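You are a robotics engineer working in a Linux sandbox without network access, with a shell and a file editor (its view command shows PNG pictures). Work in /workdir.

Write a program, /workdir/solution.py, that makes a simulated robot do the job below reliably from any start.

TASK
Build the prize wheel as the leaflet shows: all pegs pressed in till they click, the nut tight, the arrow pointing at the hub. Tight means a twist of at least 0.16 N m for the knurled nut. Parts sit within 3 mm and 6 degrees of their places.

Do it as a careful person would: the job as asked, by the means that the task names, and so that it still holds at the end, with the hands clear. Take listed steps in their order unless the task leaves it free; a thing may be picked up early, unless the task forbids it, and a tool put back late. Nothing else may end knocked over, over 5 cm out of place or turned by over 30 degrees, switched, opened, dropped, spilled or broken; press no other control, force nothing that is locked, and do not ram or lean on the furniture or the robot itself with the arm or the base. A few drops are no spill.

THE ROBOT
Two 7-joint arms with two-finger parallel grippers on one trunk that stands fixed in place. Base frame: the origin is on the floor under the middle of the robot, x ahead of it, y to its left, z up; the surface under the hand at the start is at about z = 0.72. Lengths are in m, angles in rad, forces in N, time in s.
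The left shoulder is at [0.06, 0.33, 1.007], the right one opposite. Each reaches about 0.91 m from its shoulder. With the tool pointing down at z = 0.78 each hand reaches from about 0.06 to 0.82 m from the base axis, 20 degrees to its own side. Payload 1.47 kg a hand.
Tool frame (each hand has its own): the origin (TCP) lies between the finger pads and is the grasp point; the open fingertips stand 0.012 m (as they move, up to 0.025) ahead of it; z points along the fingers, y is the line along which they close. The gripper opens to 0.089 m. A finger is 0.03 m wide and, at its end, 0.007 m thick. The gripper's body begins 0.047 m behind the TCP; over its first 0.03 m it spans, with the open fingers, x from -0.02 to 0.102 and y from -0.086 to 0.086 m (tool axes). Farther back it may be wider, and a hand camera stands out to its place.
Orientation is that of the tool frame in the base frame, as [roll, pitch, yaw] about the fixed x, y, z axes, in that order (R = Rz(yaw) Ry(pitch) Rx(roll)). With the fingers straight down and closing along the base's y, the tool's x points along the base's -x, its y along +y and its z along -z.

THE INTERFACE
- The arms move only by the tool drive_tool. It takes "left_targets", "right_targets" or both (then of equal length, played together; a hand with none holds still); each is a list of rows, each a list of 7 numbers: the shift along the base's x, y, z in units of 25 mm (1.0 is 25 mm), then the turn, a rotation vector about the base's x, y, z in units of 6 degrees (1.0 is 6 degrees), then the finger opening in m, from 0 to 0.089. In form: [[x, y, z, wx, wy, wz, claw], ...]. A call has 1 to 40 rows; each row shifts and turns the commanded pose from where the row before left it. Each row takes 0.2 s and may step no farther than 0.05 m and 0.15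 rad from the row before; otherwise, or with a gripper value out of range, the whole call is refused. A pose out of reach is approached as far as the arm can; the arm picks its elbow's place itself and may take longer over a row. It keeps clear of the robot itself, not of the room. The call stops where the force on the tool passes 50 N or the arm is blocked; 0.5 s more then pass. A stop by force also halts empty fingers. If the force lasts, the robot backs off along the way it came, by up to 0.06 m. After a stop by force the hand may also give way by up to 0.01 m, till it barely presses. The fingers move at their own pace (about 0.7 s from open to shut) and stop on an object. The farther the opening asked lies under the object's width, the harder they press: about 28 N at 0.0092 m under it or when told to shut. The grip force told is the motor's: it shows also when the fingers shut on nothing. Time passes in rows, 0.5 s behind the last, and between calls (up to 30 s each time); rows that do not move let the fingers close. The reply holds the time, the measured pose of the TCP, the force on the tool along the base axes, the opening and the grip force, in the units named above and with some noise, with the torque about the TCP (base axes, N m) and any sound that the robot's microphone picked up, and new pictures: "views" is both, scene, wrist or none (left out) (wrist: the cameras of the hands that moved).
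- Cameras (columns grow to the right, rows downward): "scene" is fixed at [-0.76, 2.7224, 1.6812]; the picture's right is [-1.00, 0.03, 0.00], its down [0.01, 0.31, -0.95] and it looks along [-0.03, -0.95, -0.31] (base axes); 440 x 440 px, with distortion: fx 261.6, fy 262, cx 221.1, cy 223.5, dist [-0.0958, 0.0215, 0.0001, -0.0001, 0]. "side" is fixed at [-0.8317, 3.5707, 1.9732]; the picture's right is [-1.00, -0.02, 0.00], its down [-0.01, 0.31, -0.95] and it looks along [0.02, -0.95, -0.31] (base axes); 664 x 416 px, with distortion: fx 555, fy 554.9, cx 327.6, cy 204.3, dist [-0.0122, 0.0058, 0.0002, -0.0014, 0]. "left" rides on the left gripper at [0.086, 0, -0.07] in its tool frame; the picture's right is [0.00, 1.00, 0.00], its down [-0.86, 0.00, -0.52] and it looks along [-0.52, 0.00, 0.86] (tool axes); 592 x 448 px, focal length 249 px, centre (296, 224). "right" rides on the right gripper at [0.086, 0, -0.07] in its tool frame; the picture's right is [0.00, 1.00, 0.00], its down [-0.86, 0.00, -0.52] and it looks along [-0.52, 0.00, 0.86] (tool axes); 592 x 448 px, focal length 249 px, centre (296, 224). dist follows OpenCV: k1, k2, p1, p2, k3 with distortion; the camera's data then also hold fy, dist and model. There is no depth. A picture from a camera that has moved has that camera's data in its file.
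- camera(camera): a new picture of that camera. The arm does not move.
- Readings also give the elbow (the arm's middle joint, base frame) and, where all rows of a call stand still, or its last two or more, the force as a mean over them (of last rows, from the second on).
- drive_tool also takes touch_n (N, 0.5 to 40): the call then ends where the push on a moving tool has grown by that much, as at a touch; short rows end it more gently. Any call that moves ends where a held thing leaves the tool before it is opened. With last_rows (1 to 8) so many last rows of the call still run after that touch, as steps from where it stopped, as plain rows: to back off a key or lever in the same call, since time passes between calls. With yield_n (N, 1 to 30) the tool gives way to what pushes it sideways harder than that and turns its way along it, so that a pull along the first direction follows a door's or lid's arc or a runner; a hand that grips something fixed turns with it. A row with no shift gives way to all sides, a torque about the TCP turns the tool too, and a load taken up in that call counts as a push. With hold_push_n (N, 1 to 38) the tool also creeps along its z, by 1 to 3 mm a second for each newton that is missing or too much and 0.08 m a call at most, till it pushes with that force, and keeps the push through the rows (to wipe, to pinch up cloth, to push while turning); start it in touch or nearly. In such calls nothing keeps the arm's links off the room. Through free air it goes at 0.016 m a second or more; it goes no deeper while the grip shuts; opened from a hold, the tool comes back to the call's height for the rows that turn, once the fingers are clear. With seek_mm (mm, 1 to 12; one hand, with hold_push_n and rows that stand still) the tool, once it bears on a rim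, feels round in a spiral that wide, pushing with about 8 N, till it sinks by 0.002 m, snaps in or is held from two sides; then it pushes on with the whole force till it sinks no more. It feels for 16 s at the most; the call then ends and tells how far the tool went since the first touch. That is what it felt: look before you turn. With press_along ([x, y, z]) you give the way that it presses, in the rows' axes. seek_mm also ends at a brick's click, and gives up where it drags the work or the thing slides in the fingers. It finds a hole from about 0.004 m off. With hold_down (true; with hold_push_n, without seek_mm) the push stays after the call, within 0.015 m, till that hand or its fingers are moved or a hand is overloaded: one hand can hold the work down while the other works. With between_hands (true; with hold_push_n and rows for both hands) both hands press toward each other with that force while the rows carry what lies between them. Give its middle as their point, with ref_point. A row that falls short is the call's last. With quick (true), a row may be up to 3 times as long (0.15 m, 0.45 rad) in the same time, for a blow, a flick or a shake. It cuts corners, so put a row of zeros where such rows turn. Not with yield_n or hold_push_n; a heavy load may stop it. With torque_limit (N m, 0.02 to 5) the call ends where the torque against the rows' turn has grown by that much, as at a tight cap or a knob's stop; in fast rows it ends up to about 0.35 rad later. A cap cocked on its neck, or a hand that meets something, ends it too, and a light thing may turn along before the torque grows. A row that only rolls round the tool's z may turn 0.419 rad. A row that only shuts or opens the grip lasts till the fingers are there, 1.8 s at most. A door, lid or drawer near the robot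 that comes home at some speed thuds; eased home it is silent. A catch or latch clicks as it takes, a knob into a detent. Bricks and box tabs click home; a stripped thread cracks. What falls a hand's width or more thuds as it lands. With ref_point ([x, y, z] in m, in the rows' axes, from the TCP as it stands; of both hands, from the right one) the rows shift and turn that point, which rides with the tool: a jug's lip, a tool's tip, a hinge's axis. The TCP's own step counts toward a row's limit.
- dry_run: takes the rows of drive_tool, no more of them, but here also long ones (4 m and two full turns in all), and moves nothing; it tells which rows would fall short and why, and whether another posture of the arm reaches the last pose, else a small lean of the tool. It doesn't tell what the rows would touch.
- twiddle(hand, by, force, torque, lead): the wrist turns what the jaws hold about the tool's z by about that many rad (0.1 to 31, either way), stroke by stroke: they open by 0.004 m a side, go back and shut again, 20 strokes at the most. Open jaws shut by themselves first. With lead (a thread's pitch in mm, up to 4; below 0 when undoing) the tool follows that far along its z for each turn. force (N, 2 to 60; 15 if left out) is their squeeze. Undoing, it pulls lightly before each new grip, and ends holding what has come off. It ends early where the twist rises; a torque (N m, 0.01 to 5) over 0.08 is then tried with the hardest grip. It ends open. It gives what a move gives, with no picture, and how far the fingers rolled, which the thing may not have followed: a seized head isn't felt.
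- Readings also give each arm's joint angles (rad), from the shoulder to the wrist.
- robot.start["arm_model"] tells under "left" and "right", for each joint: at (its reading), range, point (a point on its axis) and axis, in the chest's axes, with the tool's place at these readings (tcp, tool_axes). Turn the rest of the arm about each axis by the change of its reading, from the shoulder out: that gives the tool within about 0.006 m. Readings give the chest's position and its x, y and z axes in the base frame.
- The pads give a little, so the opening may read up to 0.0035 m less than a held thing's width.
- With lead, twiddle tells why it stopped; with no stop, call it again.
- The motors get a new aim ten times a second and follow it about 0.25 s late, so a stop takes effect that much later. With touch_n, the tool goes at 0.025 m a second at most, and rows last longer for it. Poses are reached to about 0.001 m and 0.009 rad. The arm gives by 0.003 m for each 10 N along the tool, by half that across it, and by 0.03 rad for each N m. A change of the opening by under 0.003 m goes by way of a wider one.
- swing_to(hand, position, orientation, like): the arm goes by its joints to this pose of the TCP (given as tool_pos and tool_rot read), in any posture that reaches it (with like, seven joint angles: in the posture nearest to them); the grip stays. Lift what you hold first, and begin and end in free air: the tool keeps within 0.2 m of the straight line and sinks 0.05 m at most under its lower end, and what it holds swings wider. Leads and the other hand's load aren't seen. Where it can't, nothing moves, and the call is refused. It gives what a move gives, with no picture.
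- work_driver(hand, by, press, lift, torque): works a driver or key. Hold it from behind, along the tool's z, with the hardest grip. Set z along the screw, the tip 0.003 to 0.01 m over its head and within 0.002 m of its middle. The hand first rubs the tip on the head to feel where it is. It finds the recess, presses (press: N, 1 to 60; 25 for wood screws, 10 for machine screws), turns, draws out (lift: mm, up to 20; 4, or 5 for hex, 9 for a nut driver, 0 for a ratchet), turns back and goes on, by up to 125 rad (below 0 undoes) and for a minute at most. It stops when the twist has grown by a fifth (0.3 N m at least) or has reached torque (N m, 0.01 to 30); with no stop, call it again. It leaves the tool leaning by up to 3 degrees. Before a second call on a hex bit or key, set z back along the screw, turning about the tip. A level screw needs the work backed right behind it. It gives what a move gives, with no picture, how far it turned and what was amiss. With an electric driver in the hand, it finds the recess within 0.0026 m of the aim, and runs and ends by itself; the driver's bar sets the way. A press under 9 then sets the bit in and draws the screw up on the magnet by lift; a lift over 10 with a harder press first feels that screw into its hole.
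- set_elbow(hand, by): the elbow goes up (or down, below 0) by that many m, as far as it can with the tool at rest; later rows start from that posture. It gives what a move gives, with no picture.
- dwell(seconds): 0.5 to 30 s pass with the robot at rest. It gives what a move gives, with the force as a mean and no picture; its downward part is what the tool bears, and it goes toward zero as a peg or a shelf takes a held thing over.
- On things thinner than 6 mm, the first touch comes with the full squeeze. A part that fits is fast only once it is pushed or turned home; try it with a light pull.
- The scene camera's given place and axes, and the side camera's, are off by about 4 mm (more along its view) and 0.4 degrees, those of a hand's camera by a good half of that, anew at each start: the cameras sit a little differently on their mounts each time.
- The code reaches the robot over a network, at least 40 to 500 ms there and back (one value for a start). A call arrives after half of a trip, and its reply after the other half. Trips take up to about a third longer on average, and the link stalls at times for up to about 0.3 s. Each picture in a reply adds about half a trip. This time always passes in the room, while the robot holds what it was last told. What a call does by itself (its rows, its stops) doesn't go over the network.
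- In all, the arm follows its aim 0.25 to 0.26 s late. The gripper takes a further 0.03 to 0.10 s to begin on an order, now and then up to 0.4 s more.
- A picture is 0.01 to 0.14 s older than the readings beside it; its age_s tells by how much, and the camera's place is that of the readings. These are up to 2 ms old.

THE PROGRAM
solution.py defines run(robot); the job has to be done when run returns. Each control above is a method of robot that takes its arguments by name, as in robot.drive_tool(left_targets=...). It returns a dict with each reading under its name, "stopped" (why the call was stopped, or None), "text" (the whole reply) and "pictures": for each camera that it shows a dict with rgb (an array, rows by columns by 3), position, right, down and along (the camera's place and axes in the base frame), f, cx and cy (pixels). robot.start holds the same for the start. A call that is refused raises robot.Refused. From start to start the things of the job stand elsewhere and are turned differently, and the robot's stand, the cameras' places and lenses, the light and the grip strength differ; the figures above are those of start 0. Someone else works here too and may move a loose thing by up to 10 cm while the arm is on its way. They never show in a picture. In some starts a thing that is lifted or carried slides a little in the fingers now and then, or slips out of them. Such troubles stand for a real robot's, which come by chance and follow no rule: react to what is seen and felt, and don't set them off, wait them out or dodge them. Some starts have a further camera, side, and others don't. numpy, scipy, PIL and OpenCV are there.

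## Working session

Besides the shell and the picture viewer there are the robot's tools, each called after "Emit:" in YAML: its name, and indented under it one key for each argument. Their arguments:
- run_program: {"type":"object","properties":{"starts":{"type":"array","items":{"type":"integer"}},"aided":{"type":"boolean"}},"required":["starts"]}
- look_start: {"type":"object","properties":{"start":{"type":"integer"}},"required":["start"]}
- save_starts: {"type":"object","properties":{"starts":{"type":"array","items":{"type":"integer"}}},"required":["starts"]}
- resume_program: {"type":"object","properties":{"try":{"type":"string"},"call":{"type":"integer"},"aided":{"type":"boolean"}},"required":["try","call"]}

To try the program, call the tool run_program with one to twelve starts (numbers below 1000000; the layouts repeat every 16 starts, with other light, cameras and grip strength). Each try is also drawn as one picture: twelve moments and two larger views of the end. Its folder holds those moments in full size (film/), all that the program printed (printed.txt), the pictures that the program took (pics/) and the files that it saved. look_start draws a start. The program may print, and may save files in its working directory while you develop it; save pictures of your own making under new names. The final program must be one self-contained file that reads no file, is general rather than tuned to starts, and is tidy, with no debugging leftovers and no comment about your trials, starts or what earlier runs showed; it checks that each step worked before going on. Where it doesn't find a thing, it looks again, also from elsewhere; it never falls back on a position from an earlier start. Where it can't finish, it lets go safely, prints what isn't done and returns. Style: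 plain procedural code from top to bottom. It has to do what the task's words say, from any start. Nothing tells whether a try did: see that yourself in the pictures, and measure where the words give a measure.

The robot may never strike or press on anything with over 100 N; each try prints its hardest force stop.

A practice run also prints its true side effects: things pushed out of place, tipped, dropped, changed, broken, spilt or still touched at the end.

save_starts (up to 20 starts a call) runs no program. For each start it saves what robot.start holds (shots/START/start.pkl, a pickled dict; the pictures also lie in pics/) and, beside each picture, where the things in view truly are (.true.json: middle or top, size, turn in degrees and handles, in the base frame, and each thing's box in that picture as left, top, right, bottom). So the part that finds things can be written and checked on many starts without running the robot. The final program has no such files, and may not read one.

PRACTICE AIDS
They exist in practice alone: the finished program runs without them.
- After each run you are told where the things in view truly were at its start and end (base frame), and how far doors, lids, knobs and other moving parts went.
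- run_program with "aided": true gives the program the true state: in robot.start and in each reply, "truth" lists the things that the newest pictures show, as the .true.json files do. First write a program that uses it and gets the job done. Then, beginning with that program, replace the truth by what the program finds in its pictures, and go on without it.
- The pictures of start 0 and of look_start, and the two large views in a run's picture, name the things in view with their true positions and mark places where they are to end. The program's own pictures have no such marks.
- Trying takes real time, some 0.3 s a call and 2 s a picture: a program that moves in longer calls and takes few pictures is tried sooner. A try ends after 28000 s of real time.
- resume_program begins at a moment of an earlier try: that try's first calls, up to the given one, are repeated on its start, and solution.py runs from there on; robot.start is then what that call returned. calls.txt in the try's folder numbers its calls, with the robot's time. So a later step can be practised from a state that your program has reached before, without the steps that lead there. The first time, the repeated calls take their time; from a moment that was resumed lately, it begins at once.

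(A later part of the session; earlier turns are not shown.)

```bash
cd /workdir && cat src/f_job.py | sed -n 1,420p
```

```text
# ---------------------------------------------------------------- looking over the table

ROUGHLY_KNOWN = (0.02, 0.02, FIXED, FIXED, FIXED, 0.1)
CLOSELY_KNOWN = (0.002, 0.002, FIXED, FIXED, FIXED, 0.02)
ZONES = [("right", -0.03, -0.2), ("left", -0.03, 0.2), (None, -0.08, 0), ("right", -0.05, -0.42), ("left", -0.05, 0.42),
         ("right", 0.06, -0.25), ("left", 0.06, 0.25), ("right", -0.14, -0.15), ("left", -0.14, 0.15)]
# Round a zone's middle: the hand's heading and pitch, and how far out and up its camera stands.
VIEWPOINTS = ((130, -5, 0.17, 0.27), (45, 20, 0.08, 0.3), (-45, 20, 0.08, 0.3), (-130, -5, 0.17, 0.27))


def locate_board():
    """Finds the base and the board under it roughly, in the first pictures or else from further places."""
    views = [make_view(job["reply"]["pictures"][hand], hand, tool_pose(hand), WIDE_OPEN) for hand in HANDS
             if hand in job["reply"].get("pictures", {})]
    pose = find_base(views) if views else None
    for hand in HANDS:
        step_to(hand, at_height(tool_pose(hand), 1.0), 0.04)
        swing(hand, at_height(parking_place(hand), 1.0))
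    for hand, x, y in [(hand, x, y) for x in (0.5, 0.6) for y in (0.1, 0.3) for hand in HANDS]:
        if pose is None:
            swing(hand, frame((x, y * SIDE[hand], 1.08), about("z", -120 * SIDE[hand]) @ FINGERS_DOWN))
            views.append(look(hand))
            swing(hand, at_height(parking_place(hand), 1.0))
            pose = find_base(views)
    if pose is None:
        raise Setback("the base isn't to be seen")
    job.update(board=thing("board", pose), base=thing("base", pose), lost_at=pose[:3, 3])


def view_zone(hand, x, y):
    """Four pictures from all round of this spot of the board."""
    centre = carry(job["board"]["pose"], (x, y, 0))
    hand = hand or min(HANDS, key=lambda name: length(centre - SHOULDERS[name]) - 0.1 * (name == job["hand"]))
    facing, heights, poses = np.degrees(bearing(hand, frame(centre))), obstacle_maps(None)[3], []
    hull, outward = np.vstack(gripper_points(0.08)), about("z", facing)[:, 0]
    for angle, pitch, out, up in VIEWPOINTS:
        heading = about("z", facing + angle)
        rotation = heading @ FINGERS_DOWN @ about("y", pitch)
        pose = frame(centre + heading @ (out, 0, up) - rotation @ LENS, rotation)
        choices = np.array([shifted(pose, outward * farther) for farther in (0, 0.04, -0.04, -0.08, -0.12)])
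        usable = (strain(hand, choices) < NO_WAY) & (clearance(choices, hull, heights) > 0.02)
        poses += list(choices[usable][:1])
    if lean_and_heading(hand, tool_pose(hand), True)[1] < np.radians(facing):
        poses.reverse()
    views, job["gap"][hand] = [], WIDE_OPEN
    for pose in poses:
        travel(hand, pose, 0.015)
        views.append(look(hand))
    return views


def missing():
    return [kind for kind, count in PART_COUNT.items() if len(parts_of(kind)) < count]


def find_in_seat(kind, views):
    """A part of this kind that the views show in an empty seat or on its way into it, in a list."""
    outcomes = []
    for hole in empty_holes() if kind == "peg" else [None]:
        seat = seat_of(kind, hole)
        near = views_on(seat[:3, 3], views)
        for rise in np.arange(-NUT_TRAVEL * (kind == "nut"), FITS[kind][0] - 0.002, 0.004):
            item = thing(kind, shifted(seat, UP * rise))
            if colour_match(item, near, everything())[0] > 0.5 and not overlaps(item, everything()):
                fit([item], [(0.0005, 0.0005, 0.003, FIXED, FIXED, 0.05)], near, (5, 4, 3, 2), everything())
                outcomes.append((likeness(item, near, everything()), item))
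    note("in seat", kind, [round(score, 2) for score, _ in outcomes])
    return [item for score, item in sorted(outcomes, key=lambda outcome: outcome[0])[-1:] if score > 0.5]


def take_stock(views):
    """Follows the base, forgets the loose parts that these views show to be gone, and finds the missing ones."""
    if not follow_base(views):
        pose = find_base(views)
        if pose is not None:
            place_base(pose)
            follow_base(views, ROUGHLY_KNOWN, (16, 12, 8, 5, 3, 2))
    for item in loose_parts():
        near = views_on(middle_of(item), views)
        if near and colour_match(item, near, everything())[1] > 1.2:
            fit([item], [ON_ITS_FACE if stands(item) else ANY_WAY], near, (4, 3, 2), everything())
            level_roll(item)
            if likeness(item, near, everything()) < 0.5:
                lose(item)
    for kind in missing():
        if kind == next_step() != "wheel":
            job["parts"] += find_in_seat(kind, views)
        if kind in missing():
            job["parts"] += find_parts(kind, PART_COUNT[kind] - len(parts_of(kind)), views, everything())


def survey(views, zones):
    """Looks at one zone after the other until no part is missing."""
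    for zone in zones:
        if views and not missing():
            break
        views = views[-8:] + view_zone(*zone)
        take_stock(views)
    job["just_surveyed"] = True
    note("stock", missing(), [(item["kind"], middle_of(item).round(4).tolist(), round(tilt(item["pose"])))
                              for item in job["parts"] if not item["fitted"]])


def first_survey():
    """Finds the board, the base and the parts, and with them how each hand's camera really sits."""
    views, large = view_zone(*ZONES[0]) + view_zone(*ZONES[1]), [job["board"], job["base"]]
    fit([], [], views, (30, 30, 24, 16, 16, 12, 8, 6, 4, 3), [], HANDS)
    fit(large, [ROUGHLY_KNOWN] * 2, views, (16, 12, 12, 8), large)
    fit(large, [ROUGHLY_KNOWN] * 2, views, (6, 4, 3, 2, 2), large, HANDS)
    take_stock(views)
    standing = [item for item in job["parts"] if stands(item)]
    fit(large + standing, [CLOSELY_KNOWN] * 2 + [(0.002, 0.002, 0.001, FIXED, FIXED, 0.1)] * len(standing), views,
        (4, 3, 2, 2, 2), everything(), HANDS)
    ground = ground_map(large)
    for item in standing:
        settle(item, views_on(middle_of(item), views), everything(), ground)
    note("rig", [(item["pose"][:3, 3].round(4), round(edge_match(item, views, everything())[0], 2)) for item in large],
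         {hand: (job["mount"][hand] * 1000).round(1) for hand in HANDS})
    survey(views, ZONES[2:])


def survey_again():
    """Looks round where something was last seen or lost, then farther off if need be."""
    x, y, _ = carry(inverse(job["board"]["pose"]), job["lost_at"])
    here = (None, np.clip(x, -0.12, 0.04), np.clip(y, -0.35, 0.35))
    survey([], [here] + sorted(ZONES, key=lambda zone: np.hypot(zone[1] - x, zone[2] - y)))


def place_base(pose):
    """Moves the base in the model, and with it all that is fitted."""
    change = pose @ inverse(job["base"]["pose"])
    for item in [job["base"]] + fitted(*PART_COUNT):
        item["pose"] = change @ item["pose"]


def follow_wheel(wheel, views, slack, reaches):
    """Reads anew where the fitted wheel is and how far it has spun, and takes its pegs and the base along."""
    seen, others = dict(wheel), [item for item in everything() if item["kind"] not in ("wheel", "peg")]
    turn_wheel_to_pattern(seen, views, 60)
    fit([seen], [(*slack[:5], 0.1)], views, reaches, others)
    score, amount = edge_match(seen, views, others)
    note("wheel", round(score, 2), round(amount), seen["pose"][:3, 3].round(4), np.degrees(rotvec(seen["pose"][:3, :3])[2]).round(1))
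    if score > 0.3 and amount > 170:
        place_base(shifted(job["base"]["pose"], seen["pose"][:3, 3] - wheel["pose"][:3, 3]))
        for item in fitted("peg") + [wheel]:
            item["pose"] = seen["pose"] @ inverse(wheel["pose"]) @ item["pose"]
    return score > 0.3 or amount < 170


def follow_base(views, slack=CLOSELY_KNOWN, reaches=(8, 5, 3, 2, 2)):
    """The base stands loose: reads anew where it is, and tells whether it is still about where it was."""
    for wheel in fitted("wheel"):
        if not follow_wheel(wheel, views, slack, reaches):
            return False
        slack = (FIXED,) * 5 + (slack[5],)
    base, others = dict(job["base"]), [job["board"]] + job["parts"]
    fit([base], [slack], views, reaches, others)
    if not fitted("wheel"):
        rivals = [dict(base, pose=shifted(base["pose"], shift)) for shift in ring(0.0025, 0, count=4)]
        rivals.append(dict(job["base"]))
        for rival in rivals:
            fit([rival], [CLOSELY_KNOWN], views, (3, 2, 2), others)
        base = max([base] + rivals, key=lambda rival: edge_match(rival, views, others)[0])
    score, amount = edge_match(base, views, others)
    note("base", round(score, 2), round(amount), base["pose"][:3, 3].round(4), np.degrees(rotvec(base["pose"][:3, :3])[2]).round(1))
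    if score > 0.3 and amount > 30:
        wheel_poses = [item["pose"] for item in fitted("wheel", "peg")]
        place_base(base["pose"])
        for item, pose in zip(fitted("wheel", "peg"), wheel_poses):
            item["pose"] = pose
    return score > 0.3 or amount < 40 or bool(fitted("wheel"))


# ---------------------------------------------------------------- picking and placing

# By kind: how far the part goes in from its first touch, how hard it is pushed, and how far short it may be let go.
FITS = {"bush": (0.059, 0, 0.041), "wheel": (0.047, 0, 0.029), "nut": (0.0054, 3, 0.0025), "peg": (0.009, 22, 0.001),
        "post": (0.014, 10, 0.002), "arrow": (0.012, 10, 0.002)}
HOLDER_FIT = (0.008, 3, 0.005)
# By kind: the seat's x and z on the base in mm, and its heading.
SEATS = {"bush": (AXLE_X, 26, 0), "wheel": (AXLE_X, 32, -90), "nut": (AXLE_X, 80.6, 0), "post": (SOCKET_X, 20, 0)}
STIFFNESS = 2000.0
LEAFLET_HOLES = [(0, 1, 2, 3), (4, 5, 6, 7)]
NUT_PITCH, NUT_TRAVEL, NUT_TORQUE = 0.00125, 0.0076, 0.25


def empty_holes():
    return [hole for hole in range(8) if hole not in [peg["hole"] for peg in fitted("peg")]]


def peg_seat(hole):
    return parts_of("wheel")[0]["pose"] @ frame((HOLES[hole] - (0, 0, 9)) / 1000)


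def seat_of(kind, hole=None):
    """Where the part belongs. The nut's is where it rests on the first turn of the thread."""
    if kind == "peg":
        return peg_seat(hole)
    if kind == "arrow":
        post = parts_of("post")[0]["pose"]
        toward = min(ROUND[::6], key=lambda quarter: (post @ quarter)[:3, 0] @ job["base"]["pose"][:3, 0])
        return post @ frame((0, 0, 0.062)) @ toward
    x, z, heading = SEATS[kind]
    return job["base"]["pose"] @ frame((x / 1000, 0, z / 1000), about("z", heading))


def check_scene(item, view):
    """From just above a part: makes sure that it and the others in sight are where they were, and refines its pose."""
    before, scene = middle_of(item), everything()
    slack = (0.003, 0.003, FIXED, FIXED, FIXED, 0.1) if stands(item) else (0.002, 0.002, 0.0002, 0.02, 0.02, 0.1)
    fit([item], [slack], [view], (6, 4, 3, 2), scene)
    score = likeness(item, [view], scene)
    note("hover", item["kind"], round(score, 2), ((middle_of(item) - before) * 1000).round(2))
    job["lost_at"], fresh, job["just_surveyed"] = before, job["just_surveyed"], False
    if score < (0.25 if fresh else 0.4):
        lose(item)
        raise Setback(f"the {item['kind']} isn't where it was")
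    for other in loose_parts():
        if not fresh and other is not item and length(middle_of(other) - before) < 0.2:
            colour, sight = colour_match(other, [view], scene)
            if sight > 0.7 and colour < 0.4 and edge_match(other, [view], scene)[0] < 0.2:
                note("gone", other["kind"], middle_of(other).round(3), round(colour, 2))
                lose(other)
                raise Setback(f"a {other['kind']} has been moved")


def pick(item, move):
    hand, width = move["hand"], move["width"]
    grasp = item["pose"] @ move["grasp"]
    rise = top_of(item) - grasp[2, 3] + fingertip(width) + 0.025
    job["gap"][hand] = width + 2 * job["room"]
    travel(hand, shifted(grasp, UP * rise), 0.004)
    before = item["pose"]
    check_scene(item, look(hand))
    if item["kind"] not in ("post", "arrow", "wheel") and stands(item):
        item["pose"] = frame(item["pose"][:3, 3], before[:3, :3])
    grasp = item["pose"] @ move["grasp"]
    step_to(hand, shifted(grasp, UP * (rise - 0.018)))
    if step_to(hand, shifted(grasp, UP * 0.001), 0.004, touch_n=4) and height_over(hand, grasp) > 0.002:
        raise Setback(f"the fingers met something beside the {item['kind']}")
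    true_up(hand, grasp, 0.0015)
    set_gap(hand, width - 0.012)
    grip = inverse(tool_pose(hand)) @ item["pose"]
    centre = carry(grip, carry(move["grasp"], UP * (fingertip(width) - 0.005)))
    job.update(held=item, grip=shifted(grip, (0, -centre[1], 0)), width=width)
    note("gripped", item["kind"], reading(hand, "finger_gap"), reading(hand, "finger_force"), (centre * 1000).round(1))
    check_hold(hand)
    if reading(hand, "finger_gap") > width + 0.004:
        let_go(hand, item)
        lose(item)
        raise Setback(f"the {item['kind']} sits askew in the fingers")


def let_go(hand, item):
    """Opens the fingers a little and lifts them clear of the part."""
    job["held"] = None
    set_gap(hand, max(job["width"], reading(hand, "finger_gap")) + 2 * job["room"])
    now = tool_pose(hand)
    step_to(hand, at_height(now, top_of(item) + fingertip(job["width"]) + 0.03), 0.012)


def check_grip(view):
    """Reads from the picture how the part sits in the fingers now. Tells how far its end has shifted there."""
    item, tool = job["held"], view["tool"]
    before, best = item["pose"], None
    for slack, reaches in (((0.0004, 0.0004, 0.0003, 0.004, 0.01, 0.01), (4, 3, 2, 2)),
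                           ((0.001, 0.0004, 0.004, 0.01, 0.15, 0.01), (16, 12, 8, 5, 3, 2, 2))):
        item["pose"] = before
        fit([item], [slack], [view], reaches, everything(), axes=tool[:3, :3])
        score = edge_match(item, [view], everything())[0]
        note("in hand", item["kind"], round(score, 2),
             (difference(inverse(tool) @ before, inverse(tool) @ item["pose"]) * ([1000] * 3 + [57.3] * 3)).round(2))
        if best is None or score > best[0] + 0.15:
            best = (score, item["pose"])
    item["pose"] = best[1]
    job["grip"] = inverse(tool) @ item["pose"]
    return length(carry(item["pose"], item["shape"]["corners"]) - carry(before, item["shape"]["corners"])).max()


def sight_seat(kind, hole, view):
    """The part's seat as this close picture shows it. Wheel and post may lean in their play."""
    if not follow_base([view]):
        raise Setback("the base has been moved")
    if kind == "arrow":
        fit(fitted("post"), [(0.0004, 0.0004, FIXED, 0.02, 0.02, 0.03)], [view], (5, 4, 3, 2, 2), everything())
        return seat_of(kind)
    seat, owner = seat_of(kind, hole), fitted("wheel")[0] if kind == "peg" else job["base"]
    seen, others = dict(owner), [item for item in job["parts"] if item is not owner]
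    if kind == "peg":
        fit([seen], [(0.001, 0.001, FIXED, 0.015, 0.015, 0.02)], [view], (4, 3, 2, 2), others)
    seen = excerpt(seen, seat[:3, 3], 0.025 if kind == "post" else 0.008)
    fit([seen], [(0.0004, 0.0004, FIXED, FIXED, FIXED, FIXED)], [view], (3, 2, 2), others)
    opening = seat[:3, 3] + FITS[kind][0] * UP
    shift = carry(seen["pose"] @ inverse(owner["pose"]), opening) - opening
    note("seat", seat[:3, 3].round(4), (shift * 1000).round(2))
    return shifted(seat, shift)


def line_up(hand, goal, within):
    """Brings the held part's lower end this near to where the goal puts it, and gives the force at rest there.

    The arm ends every move a little off, each time differently, so it is set anew until it happens to stand well.
    """
    corners = carry(goal @ job["grip"], job["held"]["shape"]["corners"])
    end = carry(inverse(goal), corners[corners[:, 2] < corners[:, 2].min() + 0.002].mean(0))
    step_to(hand, shifted(goal, 0.003 * UP))
    for attempt in range(16):
        miss, change = carry(goal, end) - carry(tool_pose(hand), end), difference(tool_pose(hand), goal)
        note("miss", (miss * 1000).round(2), np.degrees(change[3:]).round(1))
        if length(miss[:2]) < within * (1 + attempt / 20) and abs(miss[2]) < 0.0009 and length(change[3:]) < 0.02:
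            break
        step = 0.5 * np.r_[miss, change[3:]] + (attempt > 1) * job["dice"].normal(0, (0, 0, 0, 0.004, 0.004, 0))
        drive(hand, [step - np.r_[0.0015 * UP * (attempt == 0), 0, 0, 0]])
    drive(hand, [np.zeros(6)] * 3)
    return reading(hand, "wrist_force")


def height_over(hand, goal):
    return tool_pose(hand)[2, 3] - goal[2, 3]


def side_step(attempt):
    """None at first, then a small step to a new side each time, in case the aim is a little off."""
    return turn(UP * 2.4 * attempt) @ (0.0006 * (attempt > 1), 0, 0)


def find_mouth(hand, goal, way_in, with_seek):
    """Sets the part into its seat's mouth in one short move, and tells how deep it went."""
    drive(hand, [np.r_[-UP * (height_over(hand, goal) - way_in + 0.006), 0, 0, 0]])
    note("plunge depth", round((way_in - height_over(hand, goal)) * 1000, 1), (difference(tool_pose(hand), goal)[:2] * 1000).round(1))
    if with_seek and way_in - height_over(hand, goal) < 0.003:
        drive(hand, [np.zeros(6)] * 3, hold_push_n=6, seek_mm=2.5, press_along=[0, 0, -1])
        note("seek depth", round((way_in - height_over(hand, goal)) * 1000, 1), (difference(tool_pose(hand), goal)[:2] * 1000).round(1))
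    return way_in - height_over(hand, goal)


def slide_down(hand, goal, slack, rest):
    """Slides the part down the axle. If it catches on the axle's shoulder, it is pushed, or lifted and set anew."""
    for attempt in range(7):
        lower(hand, height_over(hand, goal) + 0.002, 0.002, 3)
        caught = height_over(hand, goal)
        note("slide", round(caught * 1000, 1))
        if caught < 0.003:
            break
        press_home(hand, shifted(goal, UP * max(caught, 0.004)), 7, 0, rest)
        if height_over(hand, goal) > caught - 0.003:
            if caught < slack:
                break
            aside = difference(tool_pose(hand), goal)[:3] * (1, 1, 0) + side_step(attempt)
            drive(hand, [np.r_[0.007 * UP, 0, 0, 0], np.zeros(6), np.r_[aside, 0, 0, 0]])
    return height_over(hand, goal) < slack


def press_home(hand, goal, push, slack, rest):
    """Pushes the part down in small steps, giving way to the side. Tells whether it clicked or bears the push at home.

    Under load the arm strays away from its shoulder, so each loaded step leads a little toward it.
    """
    inward = unit((SHOULDERS[hand] - goal[:3, 3])[:2])
    for _ in range(25):
        change, force = difference(tool_pose(hand), goal), reading(hand, "wrist_force") - rest
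        note("press", round(-change[2] * 1000, 1), (change[:2] * 1000).round(1), np.degrees(change[3:]).round(1), force.round(1))
        if job["clicked"] or force[2] > push or change[2] > 0.005:
            return job["clicked"] or (force[2] > push and -change[2] < slack)
        aside = 0.00015 * np.sign(force[:2]) * (np.abs(force[:2]) - 0.7).clip(0, 5) + 0.0003 * inward * (force[2] > 2)
        drive(hand, [np.r_[aside + 0.15 * change[:2], -0.002, 0, 0, 0]])
    return False


def ease_off(hand, rest):
    """Takes the load off the arm, so that it doesn't spring when the fingers open."""
    for _ in range(4):
        force = reading(hand, "wrist_force") - rest
        if force[2] < 2.5 and length(force[:2]) < 2.5:
            break
        drive(hand, [np.r_[force[:2] * 0.0002, max(force[2] - 1, 0) / STIFFNESS * 0.8, 0, 0, 0]])


def bring_over(hand, goal, way_in, most_lean):
    """Carries the held part over the goal. Gives the symmetry that it is to be placed in."""
    turned = plan_placing(hand, goal, most_lean)
    if turned is None:
        raise Setback(f"the {job['held']['kind']} can't be placed as it is held")
    travel(hand, shifted(turned @ inverse(job["grip"]), UP * (way_in + 0.014)), 0.003)
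    return inverse(goal) @ turned


def insert(hand, find_seat, way_in, push, slack, most_lean):
    """Puts the held part into the seat that find_seat(view) gives. A peg need only come to stand in its hole."""
    item, seat = job["held"], find_seat(None)
    symmetry, is_peg, depths = bring_over(hand, seat, way_in, most_lean), item["kind"] == "peg", []
    for attempt in range(9):
        for _ in range(3):
            view = look(hand)
            shift, seat = check_grip(view), find_seat(view)
            if shift < 0.004:
                break
            symmetry = bring_over(hand, seat, way_in, most_lean and most_lean + 12)
        goal, job["clicked"] = shifted(seat, side_step(attempt)) @ symmetry @ inverse(job["grip"]), False
        rest = line_up(hand, shifted(goal, UP * (way_in + 0.0018)), 0.0004 if push else 0.0006)
        depths.append(find_mouth(hand, goal, way_in, attempt % 2 and not is_peg))
        inside = depths[-1] > min(0.003, min(depths) + 0.0017)
        home = inside and (press_home(hand, goal, push, slack, rest) if push else slide_down(hand, goal, slack, rest))
        if inside:
            ease_off(hand, rest)
        if inside and is_peg and not job["clicked"]:
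            check_grip(look(hand))
            home = difference(seat, item["pose"])[2] < way_in - 0.0035
        if home:
            item["pose"] = seat @ symmetry
            return
        rise = way_in + 0.014 - height_over(hand, goal)
        if not inside:
            drive(hand, [np.r_[UP * (rise + 0.003), 0, 0, 0]])
        elif lower(hand, -rise, 0.004, 8):
            let_go(hand, item)
            lose(item)
            break
```

```bash
cd /workdir && cat src/f_job.py | sed -n 420,700p
```

```text
            break
    raise Setback(f"the {item['kind']} won't go home")


def set_down(hand, goal):
    """Lowers the held part to the goal until it touches, and lets go."""
    symmetry = bring_over(hand, goal, 0, None)
    check_grip(look(hand))
    rest = line_up(hand, shifted(goal @ symmetry @ inverse(job["grip"]), UP * 0.009), 0.002)
    lower(hand, 0.013, 0.001, 2)
    ease_off(hand, rest)
    let_go(hand, job["held"])


def put_away(hand):
    """Sets the held part down as it is, on a free spot with room round it."""
    item = job["held"]
    step_to(hand, shifted(tool_pose(hand), 0.02 * UP), 0.01)
    maps, now = obstacle_maps(item), tool_pose(hand)
    foot = np.r_[middle_of(item)[:2], carry(item["pose"], item["shape"]["corners"])[:, 2].min() - 0.012]
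    for room in (0.03, 0.018, 0.004):
        spots = free_spots(maps, item["shape"]["radius"] + room)
        if spots:
            goals = np.array([frame(spot) @ spin @ shifted(now, -foot) for spot in spots for spin in ROUND[::2]])
            costs = strain(hand, goals) + crowding(goals, job["width"], maps) + turning(hand, goals)
            if costs.min() < NO_WAY:
                travel(hand, goals[costs.argmin()])
                break
    lower(hand, 0.15, 0.002)
    let_go(hand, item)
    lose(item)


# ---------------------------------------------------------------- the job

def screw_nut(hand):
    """Runs the nut down in long, lightly gripped strokes, then tightens it to a measured twist."""
    nut, width, job["held"] = job["held"], job["width"], None
    tight, reach = shifted(seat_of("nut"), -NUT_TRAVEL * UP), fingertip(width) - 0.004
    place = carry(tool_pose(hand) @ job["grip"], np.zeros(3)) + reach * UP
    heading = np.radians(130) + bearing(hand, frame(place))
    for _ in range(14):
        set_gap(hand, width + 0.009)
        poses = poses_between(hand, tool_pose(hand), frame(place, facing_down(heading)), 0.01, 0.41)
        drive(hand, [difference(a, b) for a, b in zip(poses, poses[1:])], quick=True)
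        true_up(hand, poses[-1], 0.0012)
        set_gap(hand, width - 0.005)
        if reading(hand, "finger_gap") < width - 0.0035:
            let_go(hand, nut)
            lose(nut)
            raise Setback("the nut isn't on the axle")
        sink = np.clip(place[2] - reach - tight[2, 3], 0, NUT_PITCH * 11 * 0.41 / (2 * np.pi))
        place = place - sink * UP
        stopped = drive(hand, [np.r_[-UP * sink / 11, -UP * 0.41]] * 11, quick=True, torque_limit=0.1)
        note("stroke", stopped)
        if stopped:
            break
    for _ in range(4):
        reply = ask("twiddle", hand=hand, by=6, lead=NUT_PITCH * 1000, torque=NUT_TORQUE)
        note("twiddle", reply["stopped"])
        if reply["stopped"]:
            break
    let_go(hand, nut)
    nut["pose"] = tight
    if "rose to the torque" not in (reply["stopped"] or ""):
        lose(nut)
        raise Setback("the nut didn't come tight")


def wheel_error():
    return difference(fitted("wheel")[0]["pose"], seat_of("wheel"))[5]


def set_wheel():
    """Turns the wheel by its nearest peg to stand as the leaflet shows it."""
    peg, hub = min(fitted("peg"), key=lambda item: middle_of(item)[0]), fitted("wheel")[0]["pose"][:3, 3]
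    move, spin = plan_move(peg, peg["pose"]), np.clip(wheel_error(), -0.5, 0.5)
    if move is None:
        raise Setback("no way to turn the wheel")
    hand = move["hand"]
    pick(peg, move)
    start, job["held"] = tool_pose(hand), None
    angles = np.linspace(0, spin, int(abs(spin) / 0.04) + 2)
    poses = [nudged(start, np.r_[0, 0, 0, UP * angle], hub) for angle in angles]
    drive(hand, [difference(a, b) for a, b in zip(poses, poses[1:])], touch_n=6)
    spin = difference(start, tool_pose(hand))[5]
    note("turned wheel", np.degrees(spin).round(1))
    for item in fitted("wheel", "peg"):
        item["pose"] = nudged(item["pose"], np.r_[0, 0, 0, UP * spin], hub)
    let_go(hand, peg)


def sits(item, views):
    """Whether these views show the part in its seat."""
    seen, others = dict(item), [other for other in everything() if other is not item]
    fit([seen], [(0.0005, 0.0005, 0.003, 0.02, 0.02, 0.1)], views, (8, 5, 3, 2), others)
    score, change = likeness(seen, views, others), difference(item["pose"], seen["pose"])
    note("fitted", item["kind"], round(score, 2), (change[:3] * 1000).round(1), np.degrees(change[3:]).round(1))
    angles = change[3:] if item["kind"] in ("post", "arrow") else change[3:5]
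    play = 0.002 if item["kind"] == "peg" else 0.003
    return score > 0.3 and length(change[:2]) < 0.003 and abs(change[2]) < play and length(angles) < np.radians(5.5)


def check_fitted(items, views):
    """Makes sure that these parts sit in their seats, by these views or else by new ones from all round."""
    if views:
        follow_base(views)
        items = [item for item in items if not sits(item, views)]
    if items:
        x, y, _ = carry(inverse(job["board"]["pose"]), np.mean([middle_of(item) for item in items], 0))
        views = view_zone(None, min(x, 0.0), y)
        follow_base(views)
        amiss = [item for item in items if not sits(item, views)]
        for item in amiss:
            lose(item)
        if amiss:
            raise Setback(f"the {amiss[0]['kind']} isn't in its seat")


def next_step():
    """The kind of part that the leaflet asks for next, or None when all are fitted."""
    for kind in ("bush", "wheel", "nut", "peg", "post", "arrow"):
        if len(fitted(kind)) < PART_COUNT[kind]:
            return kind
    return None


def height_in_seat(item, hole):
    """How far the part is from home if it stands in this seat already, else None."""
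    change = difference(seat_of(item["kind"], hole), item["pose"])
    angles = change[3:] if item["kind"] == "arrow" else np.radians([tilt(item["pose"])])
    inside = length(change[:2]) < 0.003 and change[2] < FITS[item["kind"]][0] - 0.002 and length(angles) < np.radians(8)
    return change[2] if inside else None


def choose(kind):
    """The loose part to take next, the hole if it is a peg, and its height if it stands in its seat already."""
    loose, holes = [item for item in parts_of(kind) if not item["fitted"]], empty_holes() if kind == "peg" else [None]
    if not loose:
        job["troubles"][kind] += 1
        raise Setback(f"no {kind} is to be seen")
    for item, hole in [(item, hole) for item in loose for hole in holes]:
        if height_in_seat(item, hole) is not None:
            return item, hole, height_in_seat(item, hole)
    if kind != "peg":
        return loose[0], None, None
    return *pair_peg_and_hole(holes, next(group for group in LEAFLET_HOLES if set(group) & set(holes))), None


def push_peg(peg, seat):
    """Presses a peg that stands in its hole home with the shut fingertips."""
    over_head = seat[:3, 3] + UP * (SHAPES["peg"]["corners"][:, 2].max() + fingertip(0))
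    tools = frame(over_head) @ ROUND @ frame(rotation=FINGERS_DOWN)
    efforts = [strain(hand, tools) + turning(hand, tools) + (hand != job["hand"]) for hand in HANDS]
    costs = crowding(tools, 0.0, obstacle_maps(peg)) + efforts
    if costs.min() >= NO_WAY:
        raise Setback("no way to press the peg")
    side, index = np.unravel_index(costs.argmin(), costs.shape)
    hand, goal = HANDS[side], tools[index]
    job["gap"][hand] = 0.0
    travel(hand, shifted(goal, 0.02 * UP), 0.0015)
    drive(hand, [np.zeros(6)] * 3)
    rest, job["clicked"] = reading(hand, "wrist_force"), False
    lower(hand, 0.022, 0.002)
    press_home(hand, goal, FITS["peg"][1], 0, rest)
    ease_off(hand, rest)
    step_to(hand, shifted(goal, 0.02 * UP))
    set_gap(hand, 0.04)


def bring_to_seat(item, hole):
    """Takes the part to its seat and tells so, still holding it, or else sets it down where it is better to get at."""
    kind = item["kind"]
    move = plan_move(item, seat_of(kind, hole)) or plan_pinch(item)
    if move is None:
        lose(item)
        raise Setback(f"no way to grasp the {kind}")
    hand = move["hand"]
    pick(item, move)
    if move["goal"] is None:
        put_away(hand)
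        job["unsure"] = True
    elif move["depth"] is None:
        insert(hand, lambda view: sight_seat(kind, hole, view) if view else seat_of(kind, hole),
               *FITS[kind], MOST_LEAN[kind] + 2)
        return True
    elif move["depth"]:
        insert(hand, lambda view: move["goal"], *HOLDER_FIT, None)
        let_go(hand, item)
    else:
        set_down(hand, move["goal"])
    item["pose"] = move.get("after", item["pose"])
    return False


def advance(kind):
    """One move of one part: into its seat, or to a resting place on the way there."""
    item, hole, height = choose(kind)
    job.update(room=FINGER_ROOMS[0], clicked=False)
    if height is None or (height > 0.002 and kind not in ("peg", "nut")):
        if not bring_to_seat(item, hole):
            return
    elif kind == "nut":
        move = plan_move(item, item["pose"])
        if move is None:
            raise Setback("no way to grasp the nut")
        pick(item, move)
    if kind == "nut":
        screw_nut(job["hand"])
    elif job["held"]:
        let_go(job["hand"], item)
    if kind == "peg":
        item["pose"] = seat_of(kind, hole)
        if not job["clicked"]:
            push_peg(item, item["pose"])
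    item.update(fitted=True, hole=hole)
    if kind != "peg" or not job["clicked"]:
        check_fitted([item], [look(job["hand"])])
    job["troubles"][kind] = 0
    print(f"{kind} fitted")


def build():
    """Fits one part after the other and looks the finished wheel over. After a setback it takes stock anew."""
    locate_board()
    first_survey()
    for _ in range(70):
        kind = next_step()
        if job["troubles"][kind] > 7:
            return
        try:
            if job["unsure"]:
                if job["held"]:
                    put_away(job["hand"])
                survey_again()
                job["unsure"] = False
            if kind is None:
                check_fitted(fitted("nut", "peg", "post", "arrow"), [])
                if abs(wheel_error()) < np.radians(1.5):
                    return
                set_wheel()
                job["troubles"][kind] += 1
            else:
                advance(kind)
        except (Setback, job["robot"].Refused) as setback:
            print(f"Setback: {setback}")
            job["troubles"][kind] += 1
            job["unsure"] = True


def stand_clear():
    """Sets down what is held, where it is if there is no better place, and takes the hand away."""
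    hand = job["hand"]
    try:
        if job["held"]:
            put_away(hand)
    except (Setback, job["robot"].Refused):
        if job["held"]:
            lower(hand, 0.15, 0.004)
            let_go(hand, job["held"])
    if hand:
        park(hand)


def run(robot):
    job.clear()
    job.update(robot=robot, reply=robot.start, mount={hand: np.zeros(6) for hand in HANDS}, lens={}, brown={}, parts=[],
               held=None, hand=None, gap={hand: WIDE_OPEN for hand in HANDS}, troubles=Counter(), unsure=False,
               clicked=False, just_surveyed=False, room=FINGER_ROOMS[0], lost_at=None, dice=np.random.default_rng(0))
    for stage in (build, stand_clear):
        try:
            stage()
        except (Setback, robot.Refused) as setback:
            print(f"Setback: {setback}")
    left = [f"{count - len(fitted(kind))} {kind}" for kind, count in PART_COUNT.items() if len(fitted(kind)) < count]
    print("Not fitted: " + ", ".join(left) if left else "The prize wheel is built.")
```

```bash
cd /workdir && cat src/e_move.py; cat dev/drops.py; cat dev/build.py
```

```text
# ---------------------------------------------------------------- moving the arms

class Setback(Exception):
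    """A step didn't work; the table is looked over again and the step tried anew."""


def ask(control, **arguments):
    job["reply"] = getattr(job["robot"], control)(**arguments)
    return job["reply"]


def reading(hand, name):
    return np.float64(job["reply"][f"{hand}_{name}"])


def tool_pose(hand):
    return frame(reading(hand, "tool_pos"), Rotation.from_euler("xyz", reading(hand, "tool_rot")).as_matrix())


def facing_down(heading):
    return turn(UP * heading) @ FINGERS_DOWN


def bearing(hand, pose):
    return np.arctan2(pose[1, 3] - SHOULDERS[hand][1], pose[0, 3] - SHOULDERS[hand][0])


def lean_and_heading(hand, pose, as_it_stands=False):
    """The tool's lean off the vertical, and its turn about it, counted on the side that the wrist can get to."""
    lean = np.cross(-UP, pose[:3, 2]) / np.sinc(1 - tilt(pose) / 180)
    across = turn(-lean) @ pose[:3, 0]
    middle = bearing(hand, pose) + (SIDE[hand] * reading(hand, "joint angles")[6] if as_it_stands else 0)
    return lean, middle + wrap(np.arctan2(across[1], across[0]) - middle)


def drive(hand, steps, **options):
    """Plays these steps, each a shift in m and a turn in rad, at the hand's present opening."""
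    rows = [[*map(float, np.r_[step[:3] / 0.025, step[3:] / np.radians(6)]), float(job["gap"][hand])] for step in steps]
    for first in range(0, len(rows), 40):
        reply = ask("drive_tool", **{f"{hand}_targets": rows[first:first + 40]}, views="none", **options)
        job["clicked"] |= any(word in reply["text"] for word in ("snap", "click"))
        if job["held"]:
            job["held"]["pose"] = tool_pose(hand) @ job["grip"]
            check_hold(hand)
        if reply["stopped"]:
            return reply["stopped"]
    return None


def check_hold(hand):
    """Raises a setback if the fingers aren't on the held part any more."""
    if reading(hand, "finger_gap") < job["width"] - 0.005:
        lose(job["held"])
        raise Setback("the fingers are empty")


def lose(item):
    job["lost_at"] = middle_of(item)
    job["parts"] = [other for other in job["parts"] if other is not item]
    if item is job["held"]:
        job["held"] = None


def set_gap(hand, gap):
    job["gap"][hand] = float(np.clip(gap, 0, WIDE_OPEN))
    drive(hand, [np.zeros(6)])


def step_to(hand, goal, stride=0.02, **options):
    """A short straight move from where the tool is."""
    change = difference(tool_pose(hand), goal)
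    count = int(max(length(change[:3]) / stride, length(change[3:]) / 0.1)) + 1
    return drive(hand, [change / count] * count, **options)


def true_up(hand, goal, within):
    """Corrects the tool's pose until it is within this distance of the goal, and tells whether it is about there."""
    for share in (1, 0.7, 0.5):
        change = difference(tool_pose(hand), goal)
        if length(change[:3]) < within and length(change[3:]) < 0.015:
            break
        step_to(hand, nudged(tool_pose(hand), share * change, tool_pose(hand)[:3, 3]))
    change = difference(tool_pose(hand), goal)
    return length(change[:3]) < within + 0.002 and length(change[3:]) < 0.04


def lower(hand, distance, stride, touch=2.5):
    """Goes down by this distance, or up if it is below zero, and tells whether the hand met something on the way."""
    count = int(abs(distance) / stride) + 1
    return drive(hand, [np.r_[-UP * distance / count, 0, 0, 0]] * count, touch_n=touch)


def poses_between(hand, start, goal, stride, angle):
    (lean0, heading0), (lean1, heading1) = lean_and_heading(hand, start, True), lean_and_heading(hand, goal)
    if length(difference(start, goal)[3:]) < 0.3:
        heading1 = heading0 + wrap(heading1 - heading0)
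    shift, lean, spin = goal[:3, 3] - start[:3, 3], lean1 - lean0, heading1 - heading0
    count = int(max(length(shift) / stride, (length(lean) + abs(spin)) / angle)) + 1
    return [frame(start[:3, 3] + share * shift, turn(lean0 + share * lean) @ facing_down(heading0 + share * spin))
            for share in np.linspace(0, 1, count + 1)]


def at_height(pose, height):
    return shifted(pose, UP * max(height - pose[2, 3], 0))


def swing(hand, goal):
    """Goes to the goal by the joints, ending with the elbow up."""
    side, angle = SIDE[hand], bearing(hand, goal)
    like = [-side * angle, 0.3, 0, 1.7, 0, 1.14, side * (lean_and_heading(hand, goal)[1] - angle)]
    ask("swing_to", hand=hand, position=goal[:3, 3].tolist(), like=[float(joint) for joint in like],
        orientation=Rotation.from_matrix(goal[:3, :3]).as_euler("xyz").tolist())


def straighten_arm(hand):
    """Brings the arm back to its usual posture, high over the near side of the table."""
    now = tool_pose(hand)
    step_to(hand, at_height(now, 0.97), 0.04)
    angle = np.clip(bearing(hand, now), -0.4, 0.4)
    swing(hand, frame(SHOULDERS[hand] + turn(UP * angle) @ (0.52, 0, -0.04), facing_down(angle)))


def fly(hand, goal):
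    """Up, across and down to the goal, clear of what is on the way and of any part that may have been put there."""
    start, item = tool_pose(hand), job["held"]
    points = np.vstack(gripper_points(round(max(job["gap"][hand], reading(hand, "finger_gap")), 2)))
    if item:
        load = np.vstack([item["shape"]["corners"], item["shape"]["points"][::4]])
        points = np.vstack([points, carry(job["grip"], load)])
    way = np.array(poses_between(hand, start, goal, 0.01, 0.08))
    heights = obstacle_maps(item)[3]
    if length(goal[:2, 3] - start[:2, 3]) > 0.05:
        heights = heights.clip(max([top_of(other) for other in loose_parts() if other is not item], default=0))
    height = (way[:, 2, 3] - clearance(way, points, heights)).max() + 0.012
    stops = [start, at_height(start, height), at_height(goal, height), goal]
    stride, angle = (0.04, 0.14) if item else (0.07, 0.3)
    steps = []
    for a, b in zip(stops, stops[1:]):
        if np.abs(a - b).max() > 1e-4:
            upright = length(a[:2, 3] - b[:2, 3]) < 1e-6
            poses = poses_between(hand, a, b, 0.025 if upright else stride, angle)
            steps += [difference(p, q) for p, q in zip(poses, poses[1:])] + [np.zeros(6)]
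    stopped = drive(hand, steps, **({} if item else {"quick": True}))
    if stopped:
        raise Setback(stopped)


def travel(hand, goal, within=0.003):
    """Takes the hand through free air to the goal, once the other hand is out of the way."""
    if job["hand"] != hand:
        other, job["hand"] = job["hand"], hand
        if other:
            park(other)
    if abs(reading(hand, "joint angles")[0] + SIDE[hand] * bearing(hand, tool_pose(hand))) > 1.3 and not job["held"]:
        straighten_arm(hand)
    fly(hand, goal)
    if length(difference(tool_pose(hand), goal)[:3]) > 0.02 or not true_up(hand, goal, within):
        straighten_arm(hand)
        fly(hand, goal)
        if not true_up(hand, goal, within):
            raise Setback("the arm didn't get there")


def parking_place(hand):
    return frame((0.48, 0.56 * SIDE[hand], 0.95), about("z", 20 * SIDE[hand]) @ FINGERS_DOWN)


def park(hand):
    job["gap"][hand] = WIDE_OPEN
    fly(hand, parking_place(hand))


def look(hand):
    picture = job["robot"].camera(camera=hand)["pictures"][hand]
    view = make_view(picture, hand, tool_pose(hand), float(reading(hand, "finger_gap")))
    if job["held"]:
        job["held"]["pose"] = view["tool"] @ job["grip"]
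    return view


# ---- dev: let go in mid-carry
MAX_SETBACKS, MAX_TIME = 16, 1900
_dropped, _dice, _ask = {}, None, ask
CHANCE = {"peg": 0.2, "bush": 0.6, "wheel": 0.6, "nut": 0.7, "post": 0.9, "arrow": 0.9}


def ask(control, **arguments):
    global _dice
    if _dice is None:
        _dice = np.random.default_rng(int(abs(np.sum(job["robot"].start["right_joint angles"])) * 1e3 + np.asarray(job["robot"].start["pictures"]["right"]["rgb"]).sum()))
    item, key = job["held"], f"{job['hand']}_targets"
    if control == "drive_tool" and item and not job["unsure"] and len(arguments.get(key, [])) >= 9 and "touch_n" not in arguments and "hold_push_n" not in arguments:
        kind = item["kind"]
        if _dropped.get(kind, 0) < (2 if kind == "peg" else 1) and _dice.random() < CHANCE[kind]:
            _dropped[kind] = _dropped.get(kind, 0) + 1
            rows = arguments[key]
            k = int(_dice.integers(2, len(rows) - 2))
            note("FORCED DROP", kind, k, len(rows))
            opened = [row[:6] + [job["width"] + 0.012] for row in rows[k:k + 3]]
            _ask(control, **dict(arguments, **{key: rows[:k] + opened}))
            return _ask(control, **dict(arguments, **{key: [[0.0] * 6 + [rows[0][6]]]}))
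    return _ask(control, **arguments)


_choose, _unseen = choose, []


def choose(kind):
    if not [item for item in parts_of(kind) if not item["fitted"]]:
        _unseen.append(kind)
        if len(_unseen) > 1:
            raise _Stop()
    return _choose(kind)
"""build.py clean | debug [run call] [extra.py]"""
import sys,glob,ast,base64,zlib
src=''.join(open(f).read() for f in sorted(glob.glob('/workdir/src/*.py')))
mode=sys.argv[1]
if mode=='clean':
    tree=ast.parse(src); lines=src.split('\n'); drop=set()
    for n in ast.walk(tree):
        if isinstance(n,ast.Expr) and isinstance(n.value,ast.Call) and getattr(n.value.func,'id','')=='note': drop|=set(range(n.lineno-1,n.end_lineno))
        if isinstance(n,ast.FunctionDef) and n.name=='note': drop|=set(range(n.lineno-3,n.end_lineno))
    out='\n'.join(l for i,l in enumerate(lines) if i not in drop)
else:
    res=None; rest=sys.argv[2:]
    if len(rest)>=2 and rest[1].isdigit():
        res=(int(rest[1]),base64.b64encode(zlib.compress(open(f'/workdir/runs/{rest[0]}/state{rest[1]}.pkl','rb').read())).decode()); rest=rest[2:]
    out=src+f'\nRESUME={res!r}\n'+open('/workdir/dev/tail.py').read()+''.join(open(f).read() for f in rest)
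compile(out,'solution.py','exec')
open('/workdir/solution.py','w').write(out); print(len(out.split('\n')),'lines')
```

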